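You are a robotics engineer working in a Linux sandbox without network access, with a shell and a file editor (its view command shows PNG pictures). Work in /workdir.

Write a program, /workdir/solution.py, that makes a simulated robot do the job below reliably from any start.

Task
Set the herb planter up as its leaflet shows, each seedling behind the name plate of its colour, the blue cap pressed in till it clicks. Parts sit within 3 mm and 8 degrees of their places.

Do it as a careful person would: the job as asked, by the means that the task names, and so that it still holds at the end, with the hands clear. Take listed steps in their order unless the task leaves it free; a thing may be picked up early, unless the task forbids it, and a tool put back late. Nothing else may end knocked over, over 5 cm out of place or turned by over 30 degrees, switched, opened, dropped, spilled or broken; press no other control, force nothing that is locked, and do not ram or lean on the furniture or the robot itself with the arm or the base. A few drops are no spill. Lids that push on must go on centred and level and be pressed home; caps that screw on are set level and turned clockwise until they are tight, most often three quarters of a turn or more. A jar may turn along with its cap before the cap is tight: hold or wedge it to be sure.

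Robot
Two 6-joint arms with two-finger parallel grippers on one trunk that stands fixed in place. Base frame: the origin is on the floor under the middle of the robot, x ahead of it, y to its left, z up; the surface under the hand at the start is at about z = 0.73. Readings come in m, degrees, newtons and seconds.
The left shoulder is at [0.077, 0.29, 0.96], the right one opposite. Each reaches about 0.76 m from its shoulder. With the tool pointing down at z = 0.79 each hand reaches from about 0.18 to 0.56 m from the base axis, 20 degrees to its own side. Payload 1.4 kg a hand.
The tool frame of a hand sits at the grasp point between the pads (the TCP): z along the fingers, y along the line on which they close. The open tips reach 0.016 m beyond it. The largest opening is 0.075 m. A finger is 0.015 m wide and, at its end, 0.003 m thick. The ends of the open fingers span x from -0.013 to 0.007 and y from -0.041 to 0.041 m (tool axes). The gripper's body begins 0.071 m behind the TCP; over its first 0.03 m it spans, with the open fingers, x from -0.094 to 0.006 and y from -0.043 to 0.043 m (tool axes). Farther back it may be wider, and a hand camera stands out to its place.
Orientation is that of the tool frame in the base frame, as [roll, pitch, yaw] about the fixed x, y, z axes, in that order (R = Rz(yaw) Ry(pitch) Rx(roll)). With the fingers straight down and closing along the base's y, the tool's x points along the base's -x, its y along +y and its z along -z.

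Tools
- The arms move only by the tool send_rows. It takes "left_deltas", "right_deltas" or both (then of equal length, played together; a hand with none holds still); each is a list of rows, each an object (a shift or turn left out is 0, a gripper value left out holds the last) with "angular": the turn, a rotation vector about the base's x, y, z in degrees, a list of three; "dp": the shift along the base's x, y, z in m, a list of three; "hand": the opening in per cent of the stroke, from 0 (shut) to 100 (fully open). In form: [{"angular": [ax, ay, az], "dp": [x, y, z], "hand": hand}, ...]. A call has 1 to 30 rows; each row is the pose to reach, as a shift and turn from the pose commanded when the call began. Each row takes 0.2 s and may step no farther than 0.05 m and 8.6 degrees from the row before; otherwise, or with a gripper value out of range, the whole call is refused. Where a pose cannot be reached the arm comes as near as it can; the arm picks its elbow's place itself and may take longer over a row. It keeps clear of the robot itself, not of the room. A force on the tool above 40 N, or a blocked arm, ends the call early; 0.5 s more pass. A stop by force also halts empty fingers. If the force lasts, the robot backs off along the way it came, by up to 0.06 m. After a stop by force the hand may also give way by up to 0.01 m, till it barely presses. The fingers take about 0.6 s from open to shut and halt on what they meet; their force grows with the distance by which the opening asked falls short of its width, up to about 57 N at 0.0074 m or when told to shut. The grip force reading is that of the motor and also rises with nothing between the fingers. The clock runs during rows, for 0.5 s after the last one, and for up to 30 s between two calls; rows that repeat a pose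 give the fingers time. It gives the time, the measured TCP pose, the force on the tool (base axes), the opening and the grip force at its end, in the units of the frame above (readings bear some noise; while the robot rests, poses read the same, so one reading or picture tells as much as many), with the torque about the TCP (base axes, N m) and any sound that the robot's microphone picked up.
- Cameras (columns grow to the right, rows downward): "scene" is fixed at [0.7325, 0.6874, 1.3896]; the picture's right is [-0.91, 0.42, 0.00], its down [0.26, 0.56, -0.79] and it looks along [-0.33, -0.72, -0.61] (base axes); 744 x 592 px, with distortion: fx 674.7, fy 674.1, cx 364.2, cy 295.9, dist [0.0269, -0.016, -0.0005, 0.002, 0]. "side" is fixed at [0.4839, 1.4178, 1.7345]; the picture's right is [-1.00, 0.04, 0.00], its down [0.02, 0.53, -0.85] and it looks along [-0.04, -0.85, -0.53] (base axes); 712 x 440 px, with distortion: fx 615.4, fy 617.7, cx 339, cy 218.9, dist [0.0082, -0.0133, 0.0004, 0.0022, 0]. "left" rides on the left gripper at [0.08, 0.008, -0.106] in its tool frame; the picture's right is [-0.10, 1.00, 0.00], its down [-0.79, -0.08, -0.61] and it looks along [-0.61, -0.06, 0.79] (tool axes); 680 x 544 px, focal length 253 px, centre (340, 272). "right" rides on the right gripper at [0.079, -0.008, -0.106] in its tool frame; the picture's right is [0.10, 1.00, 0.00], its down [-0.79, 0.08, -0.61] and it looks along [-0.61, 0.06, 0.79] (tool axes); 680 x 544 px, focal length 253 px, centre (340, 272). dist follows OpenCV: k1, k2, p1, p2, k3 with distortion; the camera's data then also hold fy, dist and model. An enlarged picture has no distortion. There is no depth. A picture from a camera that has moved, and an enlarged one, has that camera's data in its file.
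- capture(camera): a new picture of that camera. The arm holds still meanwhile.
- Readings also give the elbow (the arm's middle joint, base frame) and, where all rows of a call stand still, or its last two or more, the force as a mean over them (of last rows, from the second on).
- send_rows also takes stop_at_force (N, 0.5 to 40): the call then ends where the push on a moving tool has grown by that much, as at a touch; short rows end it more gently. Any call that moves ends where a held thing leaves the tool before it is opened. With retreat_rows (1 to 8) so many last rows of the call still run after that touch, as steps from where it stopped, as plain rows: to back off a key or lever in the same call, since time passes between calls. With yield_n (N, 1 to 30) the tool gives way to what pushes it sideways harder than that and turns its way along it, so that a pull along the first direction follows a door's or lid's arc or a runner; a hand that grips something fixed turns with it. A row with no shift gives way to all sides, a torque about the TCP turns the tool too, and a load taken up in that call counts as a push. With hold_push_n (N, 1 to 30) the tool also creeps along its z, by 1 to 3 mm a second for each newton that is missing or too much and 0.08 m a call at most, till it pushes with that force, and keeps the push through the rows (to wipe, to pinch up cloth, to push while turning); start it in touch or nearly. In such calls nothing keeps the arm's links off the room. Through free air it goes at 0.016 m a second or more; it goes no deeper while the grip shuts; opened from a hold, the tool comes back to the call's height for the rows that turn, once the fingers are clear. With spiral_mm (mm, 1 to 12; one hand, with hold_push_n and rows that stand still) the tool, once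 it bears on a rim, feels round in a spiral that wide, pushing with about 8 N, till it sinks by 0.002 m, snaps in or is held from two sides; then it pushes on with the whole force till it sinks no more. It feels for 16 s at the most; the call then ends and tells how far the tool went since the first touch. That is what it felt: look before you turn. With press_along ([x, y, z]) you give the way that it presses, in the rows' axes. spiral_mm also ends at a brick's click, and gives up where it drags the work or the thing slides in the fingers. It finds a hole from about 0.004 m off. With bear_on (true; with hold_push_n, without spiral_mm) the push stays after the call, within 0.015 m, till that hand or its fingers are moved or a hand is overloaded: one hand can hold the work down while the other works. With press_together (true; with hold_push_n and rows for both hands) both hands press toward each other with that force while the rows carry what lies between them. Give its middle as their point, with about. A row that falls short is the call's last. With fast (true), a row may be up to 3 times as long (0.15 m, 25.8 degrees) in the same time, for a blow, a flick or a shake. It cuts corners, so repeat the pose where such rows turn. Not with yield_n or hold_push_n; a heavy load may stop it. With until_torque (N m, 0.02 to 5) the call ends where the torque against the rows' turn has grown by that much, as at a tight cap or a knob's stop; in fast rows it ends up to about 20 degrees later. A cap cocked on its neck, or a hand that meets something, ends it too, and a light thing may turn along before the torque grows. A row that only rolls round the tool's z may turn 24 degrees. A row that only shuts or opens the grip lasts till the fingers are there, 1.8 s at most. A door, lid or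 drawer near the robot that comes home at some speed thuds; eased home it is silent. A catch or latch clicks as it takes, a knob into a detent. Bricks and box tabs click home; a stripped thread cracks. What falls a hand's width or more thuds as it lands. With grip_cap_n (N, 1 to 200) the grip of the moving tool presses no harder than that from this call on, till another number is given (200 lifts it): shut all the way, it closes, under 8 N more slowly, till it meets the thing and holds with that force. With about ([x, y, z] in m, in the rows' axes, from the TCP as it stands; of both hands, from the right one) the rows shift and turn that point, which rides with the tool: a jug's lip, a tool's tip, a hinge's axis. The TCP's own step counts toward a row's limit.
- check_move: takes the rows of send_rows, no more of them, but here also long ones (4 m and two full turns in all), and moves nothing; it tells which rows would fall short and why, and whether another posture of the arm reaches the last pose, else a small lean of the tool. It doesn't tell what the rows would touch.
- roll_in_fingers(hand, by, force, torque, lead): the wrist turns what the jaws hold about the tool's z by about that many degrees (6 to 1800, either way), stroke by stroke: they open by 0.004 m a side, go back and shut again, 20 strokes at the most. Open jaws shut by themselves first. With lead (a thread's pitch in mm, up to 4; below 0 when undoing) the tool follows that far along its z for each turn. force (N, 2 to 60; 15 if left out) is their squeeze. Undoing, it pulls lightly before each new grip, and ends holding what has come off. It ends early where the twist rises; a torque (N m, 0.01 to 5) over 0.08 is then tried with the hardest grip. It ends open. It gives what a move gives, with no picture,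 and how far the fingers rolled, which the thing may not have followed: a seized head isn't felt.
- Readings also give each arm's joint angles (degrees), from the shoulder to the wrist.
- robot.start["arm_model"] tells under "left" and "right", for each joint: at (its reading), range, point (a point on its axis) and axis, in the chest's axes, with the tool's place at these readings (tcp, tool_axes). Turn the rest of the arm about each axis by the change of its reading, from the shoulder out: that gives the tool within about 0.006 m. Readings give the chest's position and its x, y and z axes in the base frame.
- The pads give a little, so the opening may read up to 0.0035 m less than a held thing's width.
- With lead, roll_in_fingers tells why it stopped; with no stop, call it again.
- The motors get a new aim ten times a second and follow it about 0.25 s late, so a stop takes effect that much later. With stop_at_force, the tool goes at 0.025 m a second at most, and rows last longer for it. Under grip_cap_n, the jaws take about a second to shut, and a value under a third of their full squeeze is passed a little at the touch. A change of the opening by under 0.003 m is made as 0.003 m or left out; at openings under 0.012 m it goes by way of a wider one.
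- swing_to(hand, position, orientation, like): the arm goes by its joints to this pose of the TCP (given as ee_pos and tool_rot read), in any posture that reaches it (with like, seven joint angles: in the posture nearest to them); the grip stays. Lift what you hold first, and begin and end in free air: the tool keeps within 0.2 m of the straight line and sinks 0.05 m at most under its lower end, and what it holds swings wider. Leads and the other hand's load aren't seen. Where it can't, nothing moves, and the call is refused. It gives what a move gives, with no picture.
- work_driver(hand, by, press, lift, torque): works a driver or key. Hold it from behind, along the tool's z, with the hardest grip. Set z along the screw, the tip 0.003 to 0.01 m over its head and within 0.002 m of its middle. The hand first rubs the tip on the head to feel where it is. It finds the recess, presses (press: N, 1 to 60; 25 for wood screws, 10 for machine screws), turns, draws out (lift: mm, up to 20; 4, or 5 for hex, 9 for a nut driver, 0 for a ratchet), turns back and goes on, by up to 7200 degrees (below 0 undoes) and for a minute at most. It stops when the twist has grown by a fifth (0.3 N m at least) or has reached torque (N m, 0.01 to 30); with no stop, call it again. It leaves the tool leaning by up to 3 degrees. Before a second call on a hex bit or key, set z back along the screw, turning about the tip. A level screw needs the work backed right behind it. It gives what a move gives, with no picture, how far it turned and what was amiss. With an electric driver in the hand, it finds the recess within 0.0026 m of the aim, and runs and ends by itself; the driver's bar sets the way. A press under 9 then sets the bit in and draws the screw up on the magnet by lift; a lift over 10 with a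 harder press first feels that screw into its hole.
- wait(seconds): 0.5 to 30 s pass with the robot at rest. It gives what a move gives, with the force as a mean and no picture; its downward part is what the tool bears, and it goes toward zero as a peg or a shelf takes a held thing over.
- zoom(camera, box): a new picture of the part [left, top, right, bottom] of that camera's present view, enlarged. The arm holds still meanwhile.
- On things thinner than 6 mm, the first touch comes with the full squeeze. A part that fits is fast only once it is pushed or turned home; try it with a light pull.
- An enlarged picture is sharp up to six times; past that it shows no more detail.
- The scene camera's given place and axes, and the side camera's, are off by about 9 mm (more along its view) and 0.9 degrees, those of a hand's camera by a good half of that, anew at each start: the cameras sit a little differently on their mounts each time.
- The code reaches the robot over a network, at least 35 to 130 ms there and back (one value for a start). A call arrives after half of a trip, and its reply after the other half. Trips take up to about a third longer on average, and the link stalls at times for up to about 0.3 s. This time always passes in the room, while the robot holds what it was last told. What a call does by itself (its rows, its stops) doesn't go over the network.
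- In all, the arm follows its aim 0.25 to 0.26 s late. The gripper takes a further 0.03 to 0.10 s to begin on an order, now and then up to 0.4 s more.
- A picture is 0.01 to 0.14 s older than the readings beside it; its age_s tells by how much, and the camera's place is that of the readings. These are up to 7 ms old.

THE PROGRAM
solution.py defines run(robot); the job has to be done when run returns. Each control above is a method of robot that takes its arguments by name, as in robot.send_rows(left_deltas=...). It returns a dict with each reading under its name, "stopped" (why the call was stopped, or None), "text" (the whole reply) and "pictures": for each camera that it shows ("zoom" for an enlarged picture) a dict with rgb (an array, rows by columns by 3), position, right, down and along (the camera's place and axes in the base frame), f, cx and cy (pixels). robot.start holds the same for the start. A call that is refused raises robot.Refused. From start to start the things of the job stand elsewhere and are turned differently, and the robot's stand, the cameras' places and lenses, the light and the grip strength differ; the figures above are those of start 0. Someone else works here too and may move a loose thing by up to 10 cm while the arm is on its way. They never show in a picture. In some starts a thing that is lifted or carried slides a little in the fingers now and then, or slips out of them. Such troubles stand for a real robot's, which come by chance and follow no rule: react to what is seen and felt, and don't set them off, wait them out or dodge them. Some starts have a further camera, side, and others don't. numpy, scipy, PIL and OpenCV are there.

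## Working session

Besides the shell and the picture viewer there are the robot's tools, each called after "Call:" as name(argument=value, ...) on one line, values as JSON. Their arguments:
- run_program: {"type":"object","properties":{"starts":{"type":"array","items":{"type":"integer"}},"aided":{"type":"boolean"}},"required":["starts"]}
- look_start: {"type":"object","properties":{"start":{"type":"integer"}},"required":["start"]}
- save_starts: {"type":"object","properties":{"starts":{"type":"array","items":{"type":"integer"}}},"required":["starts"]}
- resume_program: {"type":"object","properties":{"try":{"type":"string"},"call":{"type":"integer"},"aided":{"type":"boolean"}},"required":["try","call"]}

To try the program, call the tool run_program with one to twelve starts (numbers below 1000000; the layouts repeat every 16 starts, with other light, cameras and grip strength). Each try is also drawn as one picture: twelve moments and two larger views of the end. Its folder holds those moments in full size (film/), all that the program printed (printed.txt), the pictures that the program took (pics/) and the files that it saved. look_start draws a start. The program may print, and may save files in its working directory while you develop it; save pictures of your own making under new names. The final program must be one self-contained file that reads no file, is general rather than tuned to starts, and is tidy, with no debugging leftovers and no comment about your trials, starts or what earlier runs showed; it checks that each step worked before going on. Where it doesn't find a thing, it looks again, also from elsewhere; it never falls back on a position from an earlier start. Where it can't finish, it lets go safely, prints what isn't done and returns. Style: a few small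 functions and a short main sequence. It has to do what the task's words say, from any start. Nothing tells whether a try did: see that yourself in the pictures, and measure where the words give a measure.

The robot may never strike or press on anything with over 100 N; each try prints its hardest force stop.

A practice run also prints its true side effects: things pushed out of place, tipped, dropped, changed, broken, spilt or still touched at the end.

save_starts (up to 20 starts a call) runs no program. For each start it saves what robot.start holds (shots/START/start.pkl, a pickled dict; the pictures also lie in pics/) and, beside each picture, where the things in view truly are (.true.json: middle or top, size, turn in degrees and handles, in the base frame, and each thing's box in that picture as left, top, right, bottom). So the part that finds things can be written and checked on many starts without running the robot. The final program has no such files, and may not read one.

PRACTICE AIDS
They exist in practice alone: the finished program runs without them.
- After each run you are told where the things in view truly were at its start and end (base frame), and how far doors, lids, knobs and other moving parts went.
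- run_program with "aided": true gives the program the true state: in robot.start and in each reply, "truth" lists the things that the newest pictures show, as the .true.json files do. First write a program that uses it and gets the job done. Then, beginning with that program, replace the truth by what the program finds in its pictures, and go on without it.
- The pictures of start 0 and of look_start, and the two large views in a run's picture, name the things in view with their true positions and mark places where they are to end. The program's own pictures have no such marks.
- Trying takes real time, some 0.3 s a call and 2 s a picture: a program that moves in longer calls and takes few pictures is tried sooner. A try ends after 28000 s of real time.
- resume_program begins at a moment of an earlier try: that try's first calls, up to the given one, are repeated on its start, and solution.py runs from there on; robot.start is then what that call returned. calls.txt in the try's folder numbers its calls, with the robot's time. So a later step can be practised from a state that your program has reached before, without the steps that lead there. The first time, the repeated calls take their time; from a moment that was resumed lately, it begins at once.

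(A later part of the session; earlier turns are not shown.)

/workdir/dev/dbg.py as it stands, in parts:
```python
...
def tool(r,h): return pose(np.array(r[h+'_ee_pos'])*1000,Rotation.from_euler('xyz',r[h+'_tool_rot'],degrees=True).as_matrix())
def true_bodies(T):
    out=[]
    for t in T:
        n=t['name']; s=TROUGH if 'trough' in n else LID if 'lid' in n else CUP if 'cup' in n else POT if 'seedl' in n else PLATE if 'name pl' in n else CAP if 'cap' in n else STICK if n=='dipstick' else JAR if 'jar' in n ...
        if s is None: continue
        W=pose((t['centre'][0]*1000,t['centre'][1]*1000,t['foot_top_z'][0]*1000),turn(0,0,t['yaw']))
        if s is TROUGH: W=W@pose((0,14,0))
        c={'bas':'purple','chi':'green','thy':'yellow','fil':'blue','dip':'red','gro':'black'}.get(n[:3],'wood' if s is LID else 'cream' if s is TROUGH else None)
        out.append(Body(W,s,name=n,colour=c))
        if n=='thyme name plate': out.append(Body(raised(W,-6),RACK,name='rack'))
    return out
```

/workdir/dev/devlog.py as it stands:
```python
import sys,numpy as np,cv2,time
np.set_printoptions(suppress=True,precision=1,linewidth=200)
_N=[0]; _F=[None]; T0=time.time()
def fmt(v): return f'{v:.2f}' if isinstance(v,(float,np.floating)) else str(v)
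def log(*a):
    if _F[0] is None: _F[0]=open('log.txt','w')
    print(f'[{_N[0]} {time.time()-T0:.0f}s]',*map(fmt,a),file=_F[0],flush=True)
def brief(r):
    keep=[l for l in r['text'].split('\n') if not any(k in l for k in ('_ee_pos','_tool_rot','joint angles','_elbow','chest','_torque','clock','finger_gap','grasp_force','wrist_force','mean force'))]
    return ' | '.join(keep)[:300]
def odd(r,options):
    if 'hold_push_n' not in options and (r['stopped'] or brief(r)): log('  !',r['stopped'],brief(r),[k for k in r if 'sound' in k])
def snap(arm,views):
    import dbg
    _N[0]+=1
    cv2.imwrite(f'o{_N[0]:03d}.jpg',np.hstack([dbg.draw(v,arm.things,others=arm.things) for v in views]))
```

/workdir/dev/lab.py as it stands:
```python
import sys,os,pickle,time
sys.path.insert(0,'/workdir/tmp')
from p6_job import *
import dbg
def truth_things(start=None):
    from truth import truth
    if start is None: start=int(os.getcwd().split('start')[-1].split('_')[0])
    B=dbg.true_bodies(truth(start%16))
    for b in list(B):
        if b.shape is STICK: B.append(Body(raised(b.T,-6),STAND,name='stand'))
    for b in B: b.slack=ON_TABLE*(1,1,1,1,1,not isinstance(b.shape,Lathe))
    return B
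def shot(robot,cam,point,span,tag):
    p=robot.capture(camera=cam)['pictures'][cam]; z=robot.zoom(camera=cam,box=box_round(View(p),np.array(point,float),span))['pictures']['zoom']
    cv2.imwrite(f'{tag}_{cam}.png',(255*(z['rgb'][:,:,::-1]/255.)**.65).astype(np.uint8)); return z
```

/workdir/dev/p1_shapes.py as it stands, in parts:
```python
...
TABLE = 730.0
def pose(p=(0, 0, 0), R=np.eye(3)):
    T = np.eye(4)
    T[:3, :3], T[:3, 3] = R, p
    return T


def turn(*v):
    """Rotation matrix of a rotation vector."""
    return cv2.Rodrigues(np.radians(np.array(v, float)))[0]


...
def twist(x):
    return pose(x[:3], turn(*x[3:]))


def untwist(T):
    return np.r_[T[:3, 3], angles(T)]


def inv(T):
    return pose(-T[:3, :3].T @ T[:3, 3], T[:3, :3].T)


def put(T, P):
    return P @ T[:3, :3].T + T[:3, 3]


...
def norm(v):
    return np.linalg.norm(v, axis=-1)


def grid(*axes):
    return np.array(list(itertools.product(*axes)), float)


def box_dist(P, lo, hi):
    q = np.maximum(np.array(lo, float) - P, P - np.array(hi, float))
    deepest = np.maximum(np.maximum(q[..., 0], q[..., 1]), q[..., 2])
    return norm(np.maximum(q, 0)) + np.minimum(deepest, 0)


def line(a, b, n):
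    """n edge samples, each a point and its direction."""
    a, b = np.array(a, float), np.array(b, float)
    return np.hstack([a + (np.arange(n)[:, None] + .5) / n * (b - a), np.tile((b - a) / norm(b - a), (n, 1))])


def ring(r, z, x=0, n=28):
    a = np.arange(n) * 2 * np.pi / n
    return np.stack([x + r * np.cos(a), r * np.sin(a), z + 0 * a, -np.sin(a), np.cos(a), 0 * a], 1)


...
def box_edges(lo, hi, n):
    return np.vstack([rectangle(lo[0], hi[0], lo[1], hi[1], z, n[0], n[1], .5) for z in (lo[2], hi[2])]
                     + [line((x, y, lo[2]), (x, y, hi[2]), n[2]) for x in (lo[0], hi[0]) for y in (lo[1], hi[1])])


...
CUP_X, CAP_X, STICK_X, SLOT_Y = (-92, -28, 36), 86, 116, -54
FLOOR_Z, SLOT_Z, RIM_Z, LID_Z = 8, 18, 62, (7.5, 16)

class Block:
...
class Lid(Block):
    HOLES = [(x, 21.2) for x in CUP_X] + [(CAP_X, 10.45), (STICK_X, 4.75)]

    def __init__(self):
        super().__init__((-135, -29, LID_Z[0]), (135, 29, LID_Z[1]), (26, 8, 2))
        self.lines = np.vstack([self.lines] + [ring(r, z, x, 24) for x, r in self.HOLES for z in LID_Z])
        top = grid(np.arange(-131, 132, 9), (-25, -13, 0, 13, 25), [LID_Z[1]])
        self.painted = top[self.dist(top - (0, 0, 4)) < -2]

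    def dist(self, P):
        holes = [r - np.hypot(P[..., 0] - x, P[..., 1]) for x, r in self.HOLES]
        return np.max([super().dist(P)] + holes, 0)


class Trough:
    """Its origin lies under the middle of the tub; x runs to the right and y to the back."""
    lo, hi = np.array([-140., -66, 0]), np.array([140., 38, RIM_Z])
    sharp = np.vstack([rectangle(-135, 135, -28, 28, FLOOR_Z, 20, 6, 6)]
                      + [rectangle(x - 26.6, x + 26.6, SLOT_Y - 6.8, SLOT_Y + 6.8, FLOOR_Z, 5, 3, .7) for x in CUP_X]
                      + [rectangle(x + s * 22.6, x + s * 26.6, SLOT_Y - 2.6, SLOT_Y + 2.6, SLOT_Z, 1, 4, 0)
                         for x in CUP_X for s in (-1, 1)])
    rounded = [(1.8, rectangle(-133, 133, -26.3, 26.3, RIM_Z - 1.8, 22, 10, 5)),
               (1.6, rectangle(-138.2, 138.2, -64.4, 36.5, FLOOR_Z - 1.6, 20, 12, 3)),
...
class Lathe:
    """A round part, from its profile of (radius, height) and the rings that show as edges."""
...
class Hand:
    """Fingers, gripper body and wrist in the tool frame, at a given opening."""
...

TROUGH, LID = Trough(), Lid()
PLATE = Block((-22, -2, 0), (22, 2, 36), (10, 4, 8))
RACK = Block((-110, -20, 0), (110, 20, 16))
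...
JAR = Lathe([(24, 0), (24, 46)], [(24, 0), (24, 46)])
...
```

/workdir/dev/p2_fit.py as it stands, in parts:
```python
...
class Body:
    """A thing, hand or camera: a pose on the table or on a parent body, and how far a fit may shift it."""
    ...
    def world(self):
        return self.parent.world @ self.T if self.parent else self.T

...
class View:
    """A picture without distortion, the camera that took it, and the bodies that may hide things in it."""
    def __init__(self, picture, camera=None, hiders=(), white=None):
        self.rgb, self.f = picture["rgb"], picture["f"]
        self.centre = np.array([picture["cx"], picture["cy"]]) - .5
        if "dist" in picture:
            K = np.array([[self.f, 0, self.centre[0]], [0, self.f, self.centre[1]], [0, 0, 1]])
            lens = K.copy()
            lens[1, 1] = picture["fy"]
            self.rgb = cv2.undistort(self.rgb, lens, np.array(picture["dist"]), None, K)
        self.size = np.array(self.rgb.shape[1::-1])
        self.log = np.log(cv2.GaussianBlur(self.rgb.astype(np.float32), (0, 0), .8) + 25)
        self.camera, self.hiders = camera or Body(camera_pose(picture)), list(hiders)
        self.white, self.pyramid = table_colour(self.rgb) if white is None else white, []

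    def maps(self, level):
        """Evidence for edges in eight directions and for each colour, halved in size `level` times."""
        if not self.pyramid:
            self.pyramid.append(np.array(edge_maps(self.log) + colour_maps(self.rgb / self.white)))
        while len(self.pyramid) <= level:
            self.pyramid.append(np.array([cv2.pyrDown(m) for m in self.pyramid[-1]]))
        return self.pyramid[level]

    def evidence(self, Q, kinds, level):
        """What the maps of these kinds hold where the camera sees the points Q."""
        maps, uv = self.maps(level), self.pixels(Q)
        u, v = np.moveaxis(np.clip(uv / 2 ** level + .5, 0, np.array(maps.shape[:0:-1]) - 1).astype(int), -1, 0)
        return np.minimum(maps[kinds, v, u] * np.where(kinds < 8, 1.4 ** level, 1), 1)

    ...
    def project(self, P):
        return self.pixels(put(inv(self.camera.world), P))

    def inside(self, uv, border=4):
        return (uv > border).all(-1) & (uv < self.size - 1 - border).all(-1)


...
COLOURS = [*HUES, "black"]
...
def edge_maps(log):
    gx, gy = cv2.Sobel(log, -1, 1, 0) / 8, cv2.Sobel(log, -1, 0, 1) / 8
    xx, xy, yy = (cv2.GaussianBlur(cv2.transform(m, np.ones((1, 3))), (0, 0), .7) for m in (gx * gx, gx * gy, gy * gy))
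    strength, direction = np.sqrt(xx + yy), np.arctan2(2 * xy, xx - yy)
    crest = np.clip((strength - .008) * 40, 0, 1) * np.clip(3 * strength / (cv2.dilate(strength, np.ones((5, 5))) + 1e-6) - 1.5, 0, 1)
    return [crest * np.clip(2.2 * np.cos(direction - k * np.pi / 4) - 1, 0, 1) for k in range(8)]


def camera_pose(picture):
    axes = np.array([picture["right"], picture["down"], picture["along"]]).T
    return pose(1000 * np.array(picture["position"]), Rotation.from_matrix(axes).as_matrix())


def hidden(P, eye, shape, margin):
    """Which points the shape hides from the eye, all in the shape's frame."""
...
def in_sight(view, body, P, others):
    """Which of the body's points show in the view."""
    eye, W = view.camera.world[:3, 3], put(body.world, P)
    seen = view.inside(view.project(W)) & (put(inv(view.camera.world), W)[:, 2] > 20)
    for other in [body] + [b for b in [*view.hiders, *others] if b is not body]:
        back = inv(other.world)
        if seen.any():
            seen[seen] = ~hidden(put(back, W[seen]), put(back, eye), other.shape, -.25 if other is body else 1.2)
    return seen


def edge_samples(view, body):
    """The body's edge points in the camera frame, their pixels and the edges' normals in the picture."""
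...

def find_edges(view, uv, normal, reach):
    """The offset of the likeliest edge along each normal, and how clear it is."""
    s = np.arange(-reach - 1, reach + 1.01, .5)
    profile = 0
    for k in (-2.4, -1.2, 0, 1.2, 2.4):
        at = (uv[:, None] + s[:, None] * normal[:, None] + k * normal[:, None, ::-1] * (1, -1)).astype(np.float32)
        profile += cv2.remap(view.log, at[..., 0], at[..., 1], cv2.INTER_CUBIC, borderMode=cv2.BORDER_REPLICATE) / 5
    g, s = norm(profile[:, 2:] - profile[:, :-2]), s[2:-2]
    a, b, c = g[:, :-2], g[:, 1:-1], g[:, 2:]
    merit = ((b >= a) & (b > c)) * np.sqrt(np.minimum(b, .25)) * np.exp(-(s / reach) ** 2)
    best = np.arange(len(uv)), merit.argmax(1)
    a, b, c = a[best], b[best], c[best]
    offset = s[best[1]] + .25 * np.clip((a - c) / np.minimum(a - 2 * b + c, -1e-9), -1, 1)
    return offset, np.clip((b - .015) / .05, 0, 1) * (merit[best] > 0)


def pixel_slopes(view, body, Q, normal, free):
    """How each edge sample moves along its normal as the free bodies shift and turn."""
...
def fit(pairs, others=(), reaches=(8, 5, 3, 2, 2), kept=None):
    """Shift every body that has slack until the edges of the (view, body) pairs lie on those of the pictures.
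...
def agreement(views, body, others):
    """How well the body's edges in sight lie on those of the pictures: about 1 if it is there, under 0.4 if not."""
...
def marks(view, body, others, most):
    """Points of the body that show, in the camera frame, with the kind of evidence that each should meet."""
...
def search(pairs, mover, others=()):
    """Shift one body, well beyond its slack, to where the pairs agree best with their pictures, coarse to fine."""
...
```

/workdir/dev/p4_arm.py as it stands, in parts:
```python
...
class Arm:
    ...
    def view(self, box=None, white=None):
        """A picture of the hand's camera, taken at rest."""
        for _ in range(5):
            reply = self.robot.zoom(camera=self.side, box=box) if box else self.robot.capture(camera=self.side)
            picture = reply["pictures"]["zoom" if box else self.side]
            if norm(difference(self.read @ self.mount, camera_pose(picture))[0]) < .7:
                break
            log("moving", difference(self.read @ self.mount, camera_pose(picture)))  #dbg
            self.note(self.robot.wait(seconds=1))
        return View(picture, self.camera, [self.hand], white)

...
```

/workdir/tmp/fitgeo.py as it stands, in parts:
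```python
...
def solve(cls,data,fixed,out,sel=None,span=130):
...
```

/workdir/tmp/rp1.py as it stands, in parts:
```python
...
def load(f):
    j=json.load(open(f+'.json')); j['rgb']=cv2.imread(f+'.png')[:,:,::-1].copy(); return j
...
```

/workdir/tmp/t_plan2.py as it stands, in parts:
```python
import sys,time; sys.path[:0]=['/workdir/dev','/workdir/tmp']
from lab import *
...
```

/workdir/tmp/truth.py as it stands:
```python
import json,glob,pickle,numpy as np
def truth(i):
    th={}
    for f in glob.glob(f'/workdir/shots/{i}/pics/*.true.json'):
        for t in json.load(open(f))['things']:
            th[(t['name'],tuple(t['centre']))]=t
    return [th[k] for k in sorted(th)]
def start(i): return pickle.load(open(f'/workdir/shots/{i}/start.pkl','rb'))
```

```bash
cd /workdir
sed -i "s/'wrist_force','mean force'))/'wrist_force','mean force','joints allow'))/" dev/devlog.py; sed -i 's/camera_pose(picture))\[0\]) < .7:/camera_pose(picture))[0]) < 2:/' dev/p4_arm.py; cat tmp/ba.py | head -60; python3 -c "
import sys; sys.path.insert(0,'tmp')
from truth import *
import numpy as np
for i in range(16):
    T=truth(i); tr=[t for t in T if 'trough' in t['name']][0]; a=np.radians(tr['yaw']); R=np.array([[np.cos(a),np.sin(a)],[-np.sin(a),np.cos(a)]])
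    for t in T:
        if 'planter leaflet' in t['name']: print(i,(R@(np.array(t['centre'])-tr['centre'])[:2]*1000).round(),t['size'],t['yaw']-tr['yaw'],t['foot_top_z'])
"; python3 -c "
import cv2
im=cv2.imread('runs/016_start7/pics/093_right.png')[::-1,::-1]
import pickle
log=pickle.load(open('runs/014_start39/log.pkl','rb'))
cv2.imwrite('tmp/a.png',log[1]['pic']['rgb'][:,:,::-1])"
```

```text
import sys,pickle; sys.path.insert(0,'dev')
from lab import *
from truth import truth
np.set_printoptions(precision=2)
P0=dict(pitch=64.,mid=-28.,sy=float(sys.argv[1]),sz=float(sys.argv[2]),ia=22.75,ib=2.5,oa=26.5,ob=7.0,floor=FLOOR_Z,wx=133.,wy=25.,rim=62.,rr=2.,bx=140.,b0=-66.,b1=38.,br=2.,fx=135.,fy=27.)
class PT(Trough):
    def __init__(s,p): s.p=p
    def edges(s,eye):
        p=s.p; xs=[p['mid']+k*p['pitch'] for k in (-1,0,1)]; y=p['sy']
        sharp=[rectangle(x+t*p['ia'],x+t*p['oa'],y-p['ib'],y+p['ib'],p['sz'],2,5,0) for x in xs for t in (-1,1)]
        sharp+=[rectangle(-p['fx'],p['fx'],-p['fy'],p['fy'],p['floor'],24,5,8)]+[rectangle(x-p['oa'],x+p['oa'],y-p['ob'],y+p['ob'],p['floor'],7,3,.7) for x in xs]
        out=sharp
        for r,E in ((p['rr'],rectangle(-p['wx'],p['wx'],-p['wy'],p['wy'],p['rim']-p['rr'],24,8,6)),(p['br'],rectangle(-p['bx']+p['br'],p['bx']-p['br'],p['b0']+p['br'],p['b1']-p['br'],p['floor']-p['br'],24,12,3)),
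                    (.8,np.vstack([line((x-21,y+t*b,p['sz']-.8),(x+21,y+t*b,p['sz']-.8),8) for x in xs for t in (-1,1) for b in (p['ib']+.8,p['ob']-.8)]))):
            side=np.cross(E[:,3:],eye-E[:,:3]); side=np.pad(r*side/norm(side)[:,None],((0,0),(0,3))); out+=[E+side,E-side]
        return np.vstack(out)
    def dist(s,P): return TROUGH.dist(P)+.3
L=pickle.load(open('runs/012_start8/log.pkl','rb')); cams0=pickle.load(open('tmp/cams.pkl','rb'))
B=[b for b in dbg.true_bodies(truth(8)) if b.shape is not RACK]; tr=[b for b in B if b.shape is TROUGH][0]
for b in B: b.slack=np.array([.4,.4,0,0,0,0 if isinstance(b.shape,Lathe) else .4])
tr.slack[:]=0
p=dict(P0); tr.shape=PT(p); pairs=[]; cams=[]
for i,e in enumerate(L[:5]):
    hand=Body(tr.T@cams0[i]@inv(inv(e['hands'][1])@e['cam']),Hand(75),slack=(5,5,5,1.5,1.5,1.5)); cam=Body(inv(e['hands'][1])@e['cam'],parent=hand)
    vs=[View(v,cam,[hand]) for v in e['views']]
    search([(vs[0],b) for b in B if b is not tr]+[(v,tr) for v in vs[:1]],hand,B)
    pairs+=[(vs[0],b) for b in B]+[(v,tr) for v in vs[1:]]; cams.append(hand)
SC={id(v):B for v,b in pairs}; extra=[]; TR=[tr]
for run,lay in (('007_start15',15),('007_start23',7)):
    B2=[b for b in dbg.true_bodies(truth(lay)) if b.shape is not RACK]; t2=[b for b in B2 if b.shape is TROUGH][0]; t2.shape=tr.shape; TR.append(t2)
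    for b in B2: b.slack=np.array([.4,.4,0,0,0,0 if isinstance(b.shape,Lathe) else .4])
    t2.slack[:]=0; extra+=[b for b in B2 if b.slack.any()]
    for e in [e for e in pickle.load(open(f'runs/{run}/log.pkl','rb')) if e['box'] is None and e['cam'] in('left','right')][::4]:
        T=dbg.tool(e['read'],e['cam']); hand=Body(T,Hand(75),slack=(7,7,7,2.5,2.5,2.5)); v=View(e['pic'],Body(inv(T)@camera_pose(e['pic']),parent=hand),[hand])
        search([(v,b) for b in B2],hand,B2); q=fit([(v,b) for b in B2],B2,(4,3,2),[hand])
        if sum(n*s for n,s in q)/sum(n for n,s in q)>.6: pairs+=[(v,b) for b in B2]; cams.append(hand); SC[id(v)]=B2
print(len(cams))
free=cams+[b for b in B if b.slack.any()]+extra; origin=[b.T for b in free]; keys=list(p)
st=np.r_[np.maximum(np.ravel([b.slack for b in free]),1e-4)**-2.,[1e4 if k in sys.argv[3:] else .5 for k in keys]]
for reach in (5,5,4,4,3,3,3,2,2,2):
    Js,offs,ws=[],[],[]
    for v,b in pairs:
        P,Q,uv,n=edge_samples(v,b); k=in_sight(v,b,P,SC[id(v)])
        if not k.any(): continue
        zoomf=2 if v.f>300 else 1
        off,w=find_edges(v,uv[k],n[k],reach*zoomf); J=pixel_slopes(v,b,Q[k],n[k],free); Jp=np.zeros((k.sum(),len(keys)))
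        if b in TR:
            for j,key in enumerate(keys):
                p[key]+=.05; Jp[:,j]=((edge_samples(v,b)[2]-uv)*n).sum(1)[k]/.05; p[key]-=.05
        Js.append(np.c_[J,Jp]/zoomf); offs.append(off/zoomf); ws.append(w)
    J,off,clear=np.vstack(Js),np.concatenate(offs),np.concatenate(ws)
    x=np.r_[np.ravel([untwist(inv(T)@b.T) for T,b in zip(origin,free)]),[p[k]-P0[k] for k in keys]]; dx=np.zeros(len(x))
    for sh in (2,2.4,2.8,3.2,3.6):
        w=clear/(1+((off-J@dx)*sh/reach)**2)**2; dx=np.linalg.solve(J.T@(J*w[:,None])+np.diag(st),J.T@(w*off)-st*x)
    for b,s_ in zip(free,dx[:-len(keys)].reshape(-1,6)): b.T=b.T@twist(s_)
    for k,d in zip(keys,dx[-len(keys):]): p[k]+=d
    print(reach,round(np.mean((abs(off)<1.2)*clear),3),{k:round(float(v),2) for k,v in p.items()} if reach in(2,) else '')
#,untwist(inv(T)@b.T)[[0,1,5]]) for T,b in zip(origin[5:],free[5:])])
pickle.dump([inv(tr.T)@h.T for h in cams],open('tmp/hands.pkl','wb'))
V=list({id(v):v for v,b in pairs}.values())Traceback (most recent call last):
  File "<string>", line 6, in <module>
    T=truth(i); tr=[t for t in T if 'trough' in t['name']][0]; a=np.radians(tr['yaw']); R=np.array([[np.cos(a),np.sin(a)],[-np.sin(a),np.cos(a)]])
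                   ~~~~~~~~~~~~~~~~~~~~~~~~~~~~~~~~~~~~~~~^^^
IndexError: list index out of range
```

View /workdir/tmp/a.png

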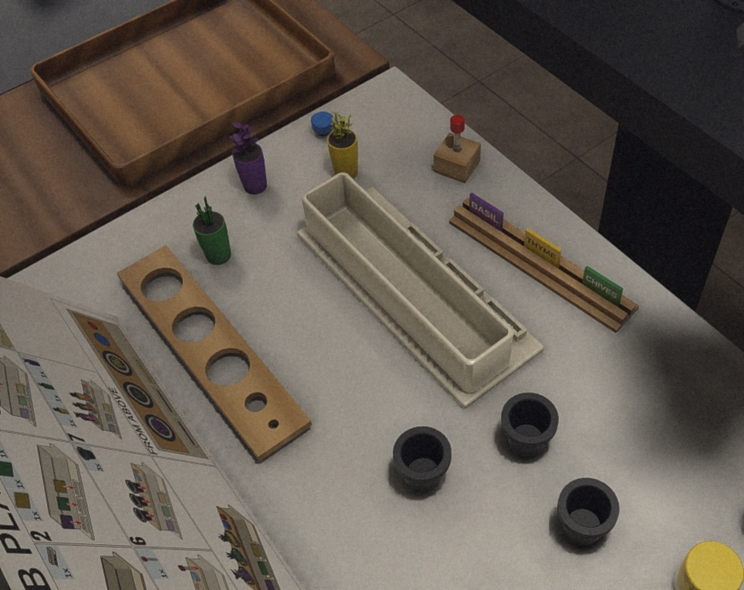

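```bash
cd /workdir; python3 -c "
import sys; sys.path.insert(0,'tmp')
from truth import *
import numpy as np
for i in range(16):
    T=truth(i)
    print(i,[(t['name'],t['centre'],t['size'],t['yaw'],t['foot_top_z']) for t in T if 'leaflet' in t['name'] and 'plant' in t['name']],[n for n in ('trough','lid','rack','block','cap','dipstick') if not any(n in t['name'] for t in T)],sum('cup' in t['name'] for t in T),sum('seedl' in t['name'] for t in T))
"; grep -rl "planter leaflet" pics start0 2>/dev/null | head -3;  python3 -c "
import cv2,pickle,numpy as np
ims=[]
for s,k in ((43,-3),(43,-1),(35,-3)):
    log=pickle.load(open(f'runs/014_start{s}/log.pkl','rb'))
    ims.append(log[k-1]['pic']['rgb'][::-1,::-1,::-1])
cv2.imwrite('tmp/a.png',np.hstack(ims))"
```

```text
0 [] [] 3 3
1 [] ['trough', 'block'] 3 3
2 [] [] 3 3
3 [] ['block'] 3 3
4 [] ['trough'] 3 3
5 [] ['trough', 'rack', 'block'] 3 3
6 [] [] 3 3
7 [] [] 3 3
8 [] [] 3 3
9 [] ['block'] 3 3
10 [] ['block'] 3 3
11 [] ['rack', 'block'] 3 3
12 [] ['rack', 'block'] 3 3
13 [] [] 3 3
14 [] ['trough'] 3 3
15 [] [] 3 3
```

View /workdir/tmp/a.png

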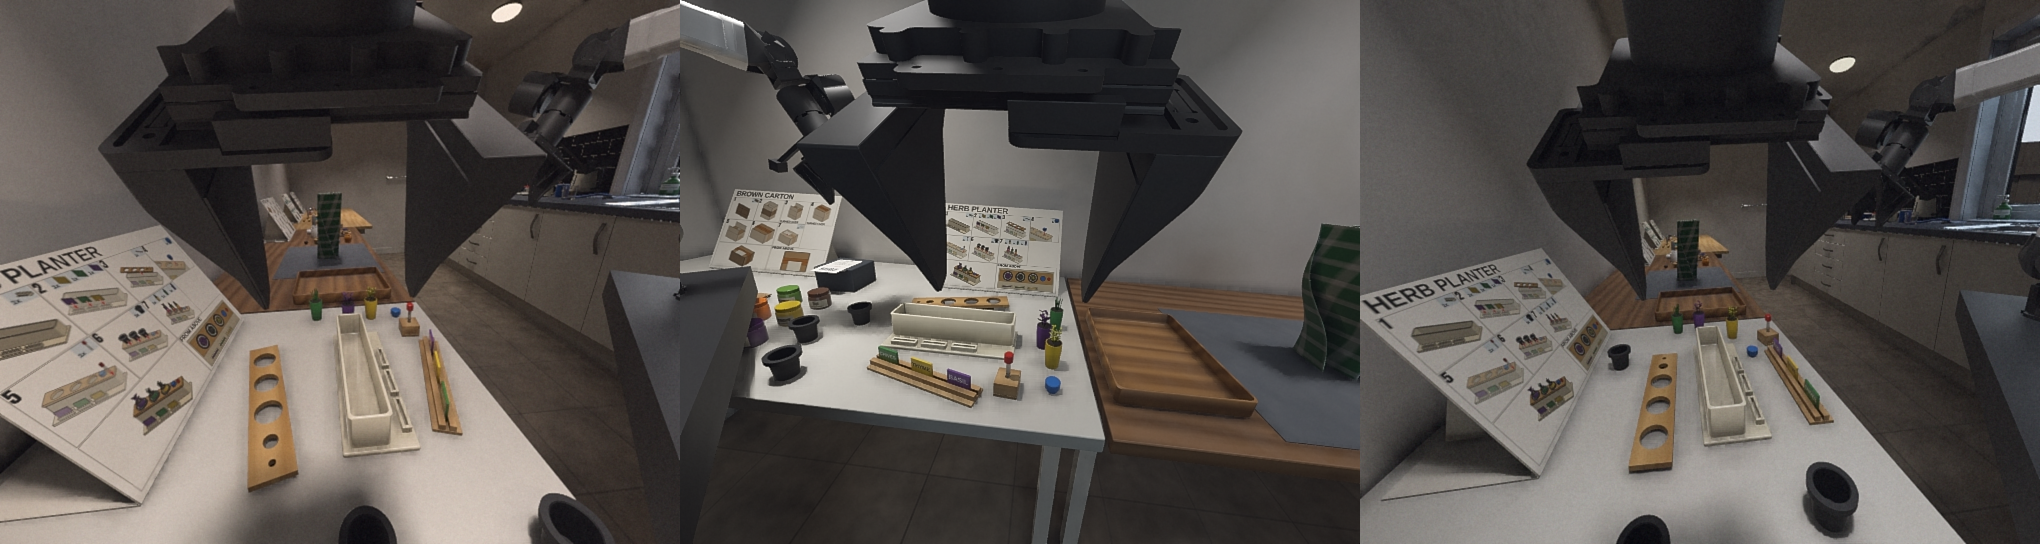

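```bash
cd /workdir; cat > tmp/ba2.py <<'E'
import sys,pickle,json,glob; sys.path[:0]=['/workdir/dev','/workdir/tmp']
from lab import *
from truth import truth
np.set_printoptions(precision=2)
P0=dict(rk_b=6.,rk_i=2.8,rk_o=11.,rk_x=110.,rk_y=20.,ld_z=7.5,ld_x=135.,ld_y=29.,ld_r=21.2,ld_cx=86.,ld_cr=10.45,ld_sx=116.,ld_sr=4.75,ld_m=-28.,ld_p=64.,
 cu_0=17.3,cu_1=19.2,cu_z=36.4,cu_R=25.7,cu_i=18.,po_0=13.,po_z=36.5,po_R=16.,po_H=52.,ca_0=10.2,ca_z=8.,ca_R=13.5,st_r=4.,st_z=53.8,st_R=8.,bl=20.,bl_z=28.)
p=dict(P0)
class S:
    def __init__(s,base,f): s.base,s.f=base,f; s.lo,s.hi,s.painted,s.skin=base.lo,base.hi,base.painted,base.skin
    def dist(s,P): return s.base.dist(P)+.4
    def edges(s,eye): return s.f(eye)
def sil(eye,prof,ns):
    b=np.arctan2(eye[1],eye[0]); out=[]
    for (r0,z0,r1,z1),n in zip(prof,ns):
        h=np.arccos(np.clip((r0+(r1-r0)/(z1-z0)*(eye[2]-z0))/max(norm(eye[:2]),1),-1,1))
        out+=[line((r0*np.cos(a),r0*np.sin(a),z0),(r1*np.cos(a),r1*np.sin(a),z1),n) for a in(b-h,b+h)]
    return out
class RK(Block):
    def dist(s,P):
        Q=np.abs(P); Q[...,2]=P[...,2]
        return np.minimum(box_dist(P,(-110,-20,0),(110,20,p['rk_b'])),box_dist(Q,(-110,p['rk_i'],0),(110,p['rk_o'],16)))
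rack=S(RK((-110,-20,0),(110,20,16)),lambda e:np.vstack([box_edges((-p['rk_x'],-p['rk_y'],0),(p['rk_x'],p['rk_y'],p['rk_b']),(14,4,1))]+[box_edges((-p['rk_x'],min(s*p['rk_i'],s*p['rk_o']),p['rk_b']),(p['rk_x'],max(s*p['rk_i'],s*p['rk_o']),16),(14,2,2)) for s in(-1,1)]))
lid=S(LID,lambda e:np.vstack([box_edges((-p['ld_x'],-p['ld_y'],p['ld_z']),(p['ld_x'],p['ld_y'],16),(26,8,2))]+[ring(r,z,x,24) for x,r in [(p['ld_m']+k*p['ld_p'],p['ld_r']) for k in(-1,0,1)]+[(p['ld_cx'],p['ld_cr']),(p['ld_sx'],p['ld_sr'])] for z in(p['ld_z'],16)]))
cup=S(CUP,lambda e:np.vstack([ring(p['cu_0'],0),ring(p['cu_R'],p['cu_z']),ring(p['cu_R'],44),ring(p['cu_i'],44)]+sil(e,[(p['cu_0'],0,p['cu_1'],20),(p['cu_1'],20,19.3,36),(p['cu_R'],p['cu_z'],p['cu_R'],44)],(10,8,4))))
pot=S(POT,lambda e:np.vstack([ring(p['po_0'],0),ring(p['po_R'],p['po_H'])]+sil(e,[(p['po_0'],0,p['po_R'],p['po_z']),(p['po_R'],p['po_z'],p['po_R'],p['po_H'])],(16,8))))
cap=S(CAP,lambda e:np.vstack([ring(9.3,0),ring(p['ca_R'],p['ca_z']),ring(p['ca_R'],18.8),ring(12.3,20)]+sil(e,[(p['ca_0'],1.5,p['ca_0'],8),(p['ca_R'],p['ca_z'],p['ca_R'],18.8)],(4,6))))
stick=S(STICK,lambda e:np.vstack([ring(p['st_R'],p['st_z']),ring(p['st_R'],66.5),ring(6.5,68)]+sil(e,[(p['st_r'],0,p['st_r'],53),(p['st_R'],p['st_z'],p['st_R'],66.5)],(22,7))))
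block=S(Block((-20,-20,0),(20,20,28)),lambda e:box_edges((-p['bl'],-p['bl'],0),(p['bl'],p['bl'],p['bl_z']),(6,6,5)))
SW={RACK:rack,LID:lid,CUP:cup,POT:pot,CAP:cap,STICK:stick,STAND:block}
pairs=[];cams=[];extra=[];SC={}
def scene(lay):
    B=[b for b in truth_things(lay) if b.shape is not JAR]
    for b in B:
        b.slack=np.array([.4,.4,0,0,0,0 if isinstance(b.shape,Lathe) and b.shape is not STAND else .4])
        if b.shape is STICK: b.slack[3:5]=1.5
        if b.shape is PLATE: b.slack[3]=2
        b.shape=SW.get(b.shape,b.shape)
    extra.extend(B); return B
for run,lay in (('007_start15',15),('007_start23',7)):
    B2=scene(lay)
    for e in [e for e in pickle.load(open(f'runs/{run}/log.pkl','rb')) if e['box'] is None and e['cam'] in('left','right')][1::3]:
        T=dbg.tool(e['read'],e['cam']); hand=Body(T,Hand(75),slack=(7,7,7,2.5,2.5,2.5)); v=View(e['pic'],Body(inv(T)@camera_pose(e['pic']),parent=hand),[hand])
        search([(v,b) for b in B2],hand,B2); fit([(v,b) for b in B2],B2,(4,3,2),[hand]); v.pyramid=[]
        pairs+=[(v,b) for b in B2]; cams.append(hand); SC[id(v)]=B2
for s in (34,39,45):
    B2=scene(s%16)
    for e in pickle.load(open(f'runs/014_start{s}/log.pkl','rb')):
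        if not e['box']: continue
        cam=Body(camera_pose(e['pic']),slack=(12,12,14,2,2,2) if 'hand' in e else (7,7,12,.7,.7,.7)); v=View(e['pic'],cam)
        search([(v,b) for b in B2],cam,B2); fit([(v,b) for b in B2],B2,(4,3,2),[cam]); v.pyramid=[]
        pairs+=[(v,b) for b in B2]; cams.append(cam); SC[id(v)]=B2
print(len(cams))
free=cams+extra; origin=[b.T for b in free]; keys=list(p)
st=np.r_[np.maximum(np.ravel([b.slack for b in free]),1e-4)**-2.,[.5 for k in keys]]
pre={id(rack):'rk',id(lid):'ld',id(cup):'cu',id(pot):'po',id(cap):'ca',id(stick):'st',id(block):'bl'}
for reach in (5,4,4,3,3,2,2):
    H=np.diag(st); rows=[]; qs={}
    for v,b in pairs:
        P,Q,uv,n=edge_samples(v,b); k=in_sight(v,b,P,SC[id(v)])
        if not k.any(): continue
        off,w=find_edges(v,uv[k],n[k],reach); J=pixel_slopes(v,b,Q[k],n[k],free); Jp=np.zeros((k.sum(),len(keys)))
        for j,key in enumerate(keys):
            if key[:2]==pre.get(id(b.shape)): p[key]+=.05; Jp[:,j]=((edge_samples(v,b)[2]-uv)*n).sum(1)[k]/.05; p[key]-=.05
        rows.append((np.c_[J,Jp].astype(np.float32),off,w)); qs.setdefault(pre.get(id(b.shape),b.name[-5:]),[]).extend((abs(off)<1.2)*w)
    J,off,clear=(np.concatenate(c) for c in zip(*rows))
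    x=np.r_[np.ravel([untwist(inv(T)@b.T) for T,b in zip(origin,free)]),[p[k]-P0[k] for k in keys]]; dx=np.zeros(len(x))
    for sh in (2,2.8,3.6):
        w=clear/(1+((off-J@dx)*sh/reach)**2)**2; dx=np.linalg.solve(J.T@(J*w[:,None])+np.diag(st),J.T@(w*off)-st*x)
    for b,s_ in zip(free,dx[:-len(keys)].reshape(-1,6)): b.T=b.T@twist(s_)
    for k,d in zip(keys,dx[-len(keys):]): p[k]+=d
print({k:round(float(v),2) for k,v in p.items()}); print({k:round(float(np.mean(v)),2) for k,v in qs.items()})
E
time python3 tmp/ba2.py
```

```text
50
{'rk_b': 6.11, 'rk_i': 2.61, 'rk_o': 11.81, 'rk_x': 109.79, 'rk_y': 19.87, 'ld_z': 7.77, 'ld_x': 134.8, 'ld_y': 28.88, 'ld_r': 20.8, 'ld_cx': 85.83, 'ld_cr': 9.81, 'ld_sx': 115.85, 'ld_sr': 3.88, 'ld_m': -27.97, 'ld_p': 63.99, 'cu_0': 15.36, 'cu_1': 18.43, 'cu_z': 36.5, 'cu_R': 25.09, 'cu_i': 17.77, 'po_0': 12.69, 'po_z': 36.93, 'po_R': 15.81, 'po_H': 52.72, 'ca_0': 9.7, 'ca_z': 7.44, 'ca_R': 13.07, 'st_r': 3.77, 'st_z': 53.82, 'st_R': 7.7, 'bl': 19.79, 'bl_z': 27.58}
{'plate': 0.88, 'po': 0.88, 'st': 0.86, 'ca': 0.84, 'cu': 0.82, 'ld': 0.88, 'rough': 0.71, 'rk': 0.89, 'bl': 0.92}
real	0m47.893s
user	1m5.809s
sys	0m3.699s
```

```bash
cd /workdir; python3 - <<'E'
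s=open('/workdir/dev/p2_fit.py').read()
s=s.replace('''        self.log = np.log(cv2.GaussianBlur(self.rgb.astype(np.float32), (0, 0), .8) + 25)
''','''        self.soft = cv2.GaussianBlur(self.rgb.astype(np.float32), (0, 0), .8) + 25
''').replace("edge_maps(self.log)","edge_maps(np.log(self.soft))")
s=s.replace('''        profile += cv2.remap(view.log, at[..., 0], at[..., 1], cv2.INTER_CUBIC, borderMode=cv2.BORDER_REPLICATE) / 5
    g, s = norm(profile[:, 2:] - profile[:, :-2]), s[2:-2]''','''        profile += cv2.remap(view.soft, at[..., 0], at[..., 1], cv2.INTER_CUBIC, borderMode=cv2.BORDER_REPLICATE)
    g, s = norm(np.log(profile[:, 2:] / profile[:, :-2])) if LOG else norm((profile[:, 2:] - profile[:, :-2]) / profile.mean(1, keepdims=True)), s[2:-2]''')
s=s.replace("def find_edges(","LOG=False\ndef find_edges(")
open('/workdir/dev/p2_fit.py','w').write(s)
E
time python3 tmp/ba2.py
```

```text
50
{'rk_b': 5.99, 'rk_i': 2.75, 'rk_o': 11.82, 'rk_x': 109.88, 'rk_y': 19.99, 'ld_z': 7.64, 'ld_x': 134.9, 'ld_y': 28.91, 'ld_r': 20.93, 'ld_cx': 85.96, 'ld_cr': 10.07, 'ld_sx': 115.97, 'ld_sr': 4.21, 'ld_m': -27.98, 'ld_p': 64.02, 'cu_0': 15.73, 'cu_1': 18.74, 'cu_z': 36.23, 'cu_R': 25.28, 'cu_i': 18.33, 'po_0': 12.89, 'po_z': 36.83, 'po_R': 16.03, 'po_H': 53.07, 'ca_0': 9.61, 'ca_z': 7.73, 'ca_R': 13.23, 'st_r': 3.85, 'st_z': 53.65, 'st_R': 7.82, 'bl': 19.84, 'bl_z': 27.73}
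{'plate': 0.87, 'po': 0.89, 'st': 0.87, 'ca': 0.84, 'cu': 0.82, 'ld': 0.87, 'rough': 0.71, 'rk': 0.89, 'bl': 0.91}
real	0m52.899s
user	1m11.876s
sys	0m4.060s
```

```bash
cd /workdir; python3 - <<'E'
s=open('/workdir/dev/p2_fit.py').read()
s=s.replace("LOG=False\n","").replace("norm(np.log(profile[:, 2:] / profile[:, :-2])) if LOG else ","")
open('/workdir/dev/p2_fit.py','w').write(s)
s=open('/workdir/dev/p1_shapes.py').read()
s=s.replace("(7.5, 16)","(7.8, 16)").replace("[(x, 21.2) for x in CUP_X] + [(CAP_X, 10.45), (STICK_X, 4.75)]","[(x, 21) for x in CUP_X] + [(CAP_X, 10.25), (STICK_X, 4.45)]")
s=s.replace('''class Trough:''','''class Rack(Block):
    def __init__(self):
        super().__init__((-110, -20, 0), (110, 20, 16))
        self.lines = np.vstack([box_edges((-110, -20, 0), (110, 20, 6), (12, 4, 1))]
                               + [box_edges((-110, y, 6), (110, y + 9.2, 16), (12, 2, 2)) for y in (-11.9, 2.7)])
        self.painted = np.vstack([grid(range(-100, 101, 10), (-y, y), [z]) for y, z in ((7, 16), (16, 6))])

    def dist(self, P):
        folded = np.concatenate([np.abs(P[..., :2]), P[..., 2:]], -1)
        return np.minimum(box_dist(P, (-110, -20, 0), (110, 20, 6)), box_dist(folded, (-110, 2.7, 0), (110, 11.9, 16)))


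class Trough:''')
a=s.index("TROUGH, LID = ")
s=s[:a]+'''TROUGH, LID, RACK = Trough(), Lid(), Rack()
PLATE = Block((-22, -2, 0), (22, 2, 36), (10, 4, 8))
STAND = Block((-20, -20, 0), (20, 20, 28), (6, 6, 5))
CUP = Lathe([(16.2, 0), (19, 20), (19.3, 36.3), (25.5, 36.31), (25.5, 44)],
            [(16.2, 0), (25.5, 36.3), (25.5, 44), (18.3, 44)], bore=17.5)
POT = Lathe([(13, 0), (16, 36.7), (16, 52.7)], [(13, 0), (16, 52.7)], plant=85)
CAP = Lathe([(9.3, 0), (9.9, 1.5), (9.9, 8), (13.4, 8.01), (13.4, 18.8), (12.3, 20)],
            [(9.3, 0), (13.4, 8), (13.4, 18.8), (12.3, 20)])
STICK = Lathe([(4, 0), (4, 53.8), (8, 53.81), (8, 66.5), (6.5, 68)], [(8, 53.8), (8, 66.5), (6.5, 68)],
              painted_from=54)
'''
open('/workdir/dev/p1_shapes.py','w').write(s)
s=open('/workdir/dev/dbg.py').read()
s=s.replace(" else JAR if 'jar' in n else None"," else None").replace("RACK,name='rack')","RACK,name='rack',colour='wood')")
open('/workdir/dev/dbg.py','w').write(s)
s=open('/workdir/dev/lab.py').read()
s=s.replace("STAND,name='stand')","STAND,name='stand',colour='wood')")
open('/workdir/dev/lab.py','w').write(s)
E
cat > dev/p5_find.py <<'E'
from p4_arm import *
# ---------------------------------------------------------------- finding things on the table

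ON_TABLE = np.array([2, 2, 0, 0, 0, 1.5])
TILE, TILES = 180, grid(range(220, 761, 180), range(-360, 361, 180))
# For each shape: the turns that look different, the step of the scan and the height at which it stands.
SCANS = {TROUGH: (range(0, 360, 8), 9, 0), LID: (range(0, 360, 8), 9, 0), RACK: (range(0, 180, 8), 9, 0),
         STAND: (range(0, 90, 15), 6, 0), PLATE: (range(0, 180, 15), 6, 6), STICK: ([0], 4, 6),
         CUP: ([0], 5, 0), POT: ([0], 5, 0), CAP: ([0], 4, 0)}


def colour_share(views, body, others):
    """How much of the body shows in its own colour."""
    shares = []
    for view in views:
        P = body.shape.painted[in_sight(view, body, body.shape.painted, others)]
        shares += list(view.evidence(put(inv(view.camera.world) @ body.world, P), 8 + COLOURS.index(body.colour), 0))
    return sum(shares) / (len(shares) + 2)


def scan(views, shape, colour, most):
    """The likeliest poses of such a thing on the table, from a coarse look at every place and turn."""
    spins, step, height = SCANS[shape]
    shifts = grid(*[np.arange(-TILE / 2, TILE / 2, step)] * 2, [0])
    found = []
    for (x, y), spin in itertools.product(TILES, spins):
        body = Body(pose((x, y, TABLE + height), turn(0, 0, spin)), shape, colour=colour)
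        scores = []
        for view in views:
            back = inv(view.camera.world)
            Q, kinds = marks(view, body, None, 60)
            level = int(np.clip(np.log2(step * view.f / norm(put(back, body.T[:3, 3]))) - .5, 0, 4))
            moved = (Q + (shifts @ back[:3, :3].T)[:, None]).astype(np.float32)
            evidence = view.evidence(moved, kinds, level)
            scores.append(np.sqrt(evidence[:, kinds < 8].mean(1) * (evidence[:, kinds >= 8].mean(1) + .05)))
        score = np.mean(scores, 0)
        found += [(score[k], pose(shifts[k]) @ body.T) for k in np.argsort(-score)[:60 // len(spins) + 3]]
    picked = []
    for _, T in sorted(found, key=lambda entry: -entry[0]):
        if len(picked) < most and all(norm(T[:3, 3] - U[:3, 3]) > 25 or T[:3, 0] @ U[:3, 0] < .8 for U in picked):
            picked.append(T)
    return picked


def refine(views, body, others):
    """Fit a thing that is known only roughly. Returns how surely it is there."""
    pairs, spin = [(view, body) for view in views], not isinstance(body.shape, Lathe)
    body.slack = np.array([6, 6, 0, 0, 0, 400 / norm(body.shape.hi[:2] + 40) * spin])
    search(pairs, body, others)
    fit(pairs, others, (4, 3, 2), [body])
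    body.slack = ON_TABLE * (1, 1, 1, 1, 1, spin)
    return agreement(views, body, others) * min(1, .3 + 1.3 * colour_share(views, body, others))
E
python3 - <<'E'
s=open('/workdir/dev/p2_fit.py').read()
s=s.replace('''    """Which of the body's points show in the view."""
    eye, W = view.camera.world[:3, 3], put(body.world, P)
    seen = view.inside(view.project(W)) & (put(inv(view.camera.world), W)[:, 2] > 20)
''','''    """Which of the body's points show in the view; without others, just which of them face the camera."""
    eye, W = view.camera.world[:3, 3], put(body.world, P)
    if others is None:
        return ~hidden(P, put(inv(body.world), eye), body.shape, -.25)
    seen = view.inside(view.project(W)) & (put(inv(view.camera.world), W)[:, 2] > 20)
''')
s=s.replace('''        return np.minimum(maps[kinds, v, u] * np.where(kinds < 8, 1.4 ** level, 1), 1)''','''        return np.minimum(maps[kinds, v, u] * np.where(kinds < 8, 1.4 ** level, 1), 1)''')
s=s.replace('''            self.pyramid.append(np.array([cv2.pyrDown(m) for m in self.pyramid[-1]]))
        return self.pyramid[level]''','''            self.pyramid.append(np.array([cv2.pyrDown(m) for m in self.pyramid[-1]]))
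        self.pyramid[level][:, [0, -1]] = self.pyramid[level][:, :, [0, -1]] = 0
        return self.pyramid[level]''')
open('/workdir/dev/p2_fit.py','w').write(s)
E
cat > tmp/t_det.py <<'E'
import sys,pickle,time; sys.path[:0]=['/workdir/dev','/workdir/tmp']
from lab import *
KIT=[(TROUGH,'cream'),(LID,'wood'),(RACK,'wood'),(STAND,'wood'),(CUP,'black'),(CAP,'blue'),(STICK,'red')]+[(s,c) for s in(POT,PLATE) for c in('purple','green','yellow')]
for s in map(int,sys.argv[1:]):
    L=pickle.load(open(f'runs/014_start{s}/log.pkl','rb')); v=View(L[1]['pic']); B=truth_things(s); known=[]; print('start',s)
    for shape,colour in KIT:
        t=time.time(); C=scan([v],shape,colour,6); t1=time.time()-t; out=[]
        tr=[b for b in B if b.shape is shape and b.colour==colour]
        for T in C:
            b=Body(T,shape,colour=colour); q=refine([v],b,known)
            d=min([norm((b.T-x.T)[:2,3]) for x in tr]+[999]); out.append((q,d,b))
        print(f'  {colour:7s}{type(shape).__name__:7s}{t1:.1f}+{time.time()-t-t1:.1f}s',' '.join(f'{q:.2f}({d:.0f})' for q,d,b in out))
        known.append(max(out,key=lambda e:e[0])[2])
E
python3 tmp/t_det.py 34 39 43
```

```text
start 34
  cream  Trough 4.9+0.7s 1.23(17) 0.75(4) 0.68(21) 0.66(45) 0.41(85) 0.94(66)
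  wood   Lid    2.0+0.5s 0.76(21) 0.59(21) 0.54(66) 0.31(346) 0.27(337) 0.47(312)
  wood   Rack   1.0+0.2s 0.97(16) 0.53(418) 0.27(439) 0.51(406) 0.74(25) 0.54(430)
  wood   Block  0.4+0.2s 0.48(281) 0.32(290) 0.47(396) 0.35(326) 0.42(302) 0.41(332)
  black  Lathe  0.1+0.2s 0.95(17) 0.92(18) 0.31(454) 0.33(421) 0.33(491) 0.23(404)
  blue   Lathe  0.2+0.2s 0.89(19) 0.92(19) 0.18(479) 0.07(65) 0.21(473) 0.11(86)
  red    Lathe  0.2+0.2s 0.85(16) 0.08(316) 0.15(380) 0.18(479) 0.18(162) 0.26(508)
  purple Lathe  0.1+0.2s 1.00(21) 0.49(586) 1.00(21) 0.24(280) 0.07(247) 0.17(232)
  green  Lathe  0.1+0.2s 1.06(23) 1.06(23) 0.49(30) 1.06(23) 1.06(23) 1.06(23)
  yellow Lathe  0.1+0.2s 1.06(21) 0.56(645) 1.07(22) 1.06(21) 0.35(59) 0.42(321)
  purple Block  0.9+0.1s 0.03(249) 0.49(253) 0.27(252) 0.32(230) 0.39(203) 0.63(429)
  green  Block  0.9+0.1s 0.00(454) 0.08(423) 0.50(451) 0.00(453) 0.29(446) 0.19(466)
  yellow Block  0.9+0.1s 0.40(391) 0.00(354) 0.91(15) 0.35(386) 0.50(349) 0.00(354)
start 39
  cream  Trough 5.0+0.7s 1.28(22) 0.64(38) 0.67(38) 0.58(45) 0.58(83) 1.28(22)
  wood   Lid    2.0+0.4s 1.02(19) 0.73(23) 0.31(356) 0.30(360) 0.31(393) 0.29(385)
  wood   Rack   0.9+0.2s 0.82(25) 0.33(485) 0.35(425) 0.51(437) 0.37(414) 0.39(533)
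  wood   Block  0.4+0.1s 0.23(367) 0.36(307) 0.35(345) 0.30(365) 0.42(276) 0.95(25)
  black  Lathe  0.1+0.2s 0.99(20) 0.94(21) 0.54(371) 0.95(21) 0.48(316) 0.41(328)
  blue   Lathe  0.2+0.2s 0.87(24) 0.25(387) 0.31(444) 0.29(391) 0.23(467) 0.27(378)
  red    Lathe  0.2+0.2s 0.97(25) 0.27(370) 0.30(152) 0.28(172) 0.25(203) 0.35(235)
  purple Lathe  0.1+0.2s 1.00(21) 0.47(514) 0.55(422) 0.51(438) 0.48(505) 0.47(464)
  green  Lathe  0.1+0.2s 1.03(20) 1.02(20) 1.02(20) 0.27(333) 0.28(426) 0.28(286)
  yellow Lathe  0.1+0.2s 0.95(25) 0.24(568) 0.94(25) 0.97(25) 0.43(258) 0.60(575)
  purple Block  0.8+0.2s 0.73(241) 0.54(191) 0.52(166) 0.53(250) 0.49(227) 0.46(251)
  green  Block  0.8+0.1s 0.38(387) 0.00(406) 0.02(379) 0.27(398) 0.11(397) 0.54(386)
  yellow Block  0.8+0.1s 0.53(353) 0.11(249) 0.12(264) 0.31(349) 0.00(275) 0.32(350)
start 43
  cream  Trough 5.1+0.7s 1.14(33) 0.61(42) 1.14(33) 1.13(33) 0.58(54) 0.67(59)
  wood   Lid    2.3+0.5s 1.02(33) 0.67(39) 0.25(403) 0.22(390) 0.52(99) 0.27(403)
  wood   Rack   1.0+0.3s 0.98(30) 0.94(29) 0.47(360) 0.46(340) 0.32(384) 0.39(348)
  wood   Block  0.4+0.2s 0.25(256) 0.96(28) 0.31(308) 0.23(218) 0.46(95) 0.35(151)
  black  Lathe  0.1+0.2s 1.00(33) 0.96(33) 1.05(34) 0.29(249) 0.37(405) 0.38(367)
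  blue   Lathe  0.2+0.2s 0.93(28) 0.46(369) 0.42(350) 0.00(575) 0.36(374) 0.28(511)
  red    Lathe  0.2+0.2s 0.98(27) 0.37(405) 0.20(556) 0.25(503) 0.20(416) 0.12(401)
  purple Lathe  0.1+0.2s 1.01(29) 0.66(617) 0.99(29) 0.67(618) 0.37(353) 0.31(250)
  green  Lathe  0.1+0.3s 1.05(30) 1.05(30) 0.18(402) 1.05(30) 0.30(414) 0.29(169)
  yellow Lathe  0.1+0.2s 0.98(28) 0.58(628) 0.33(274) 0.54(644) 0.58(628) 0.32(295)
  purple Block  0.9+0.1s 0.48(475) 0.00(183) 0.57(26) 0.60(467) 0.30(183) 0.01(175)
  green  Block  0.9+0.1s 0.00(348) 0.25(360) 0.33(30) 0.02(353) 0.12(338) 0.21(354)
  yellow Block  0.8+0.1s 0.54(421) 0.46(418) 0.95(30) 0.61(407) 0.73(441) 0.43(39)
```

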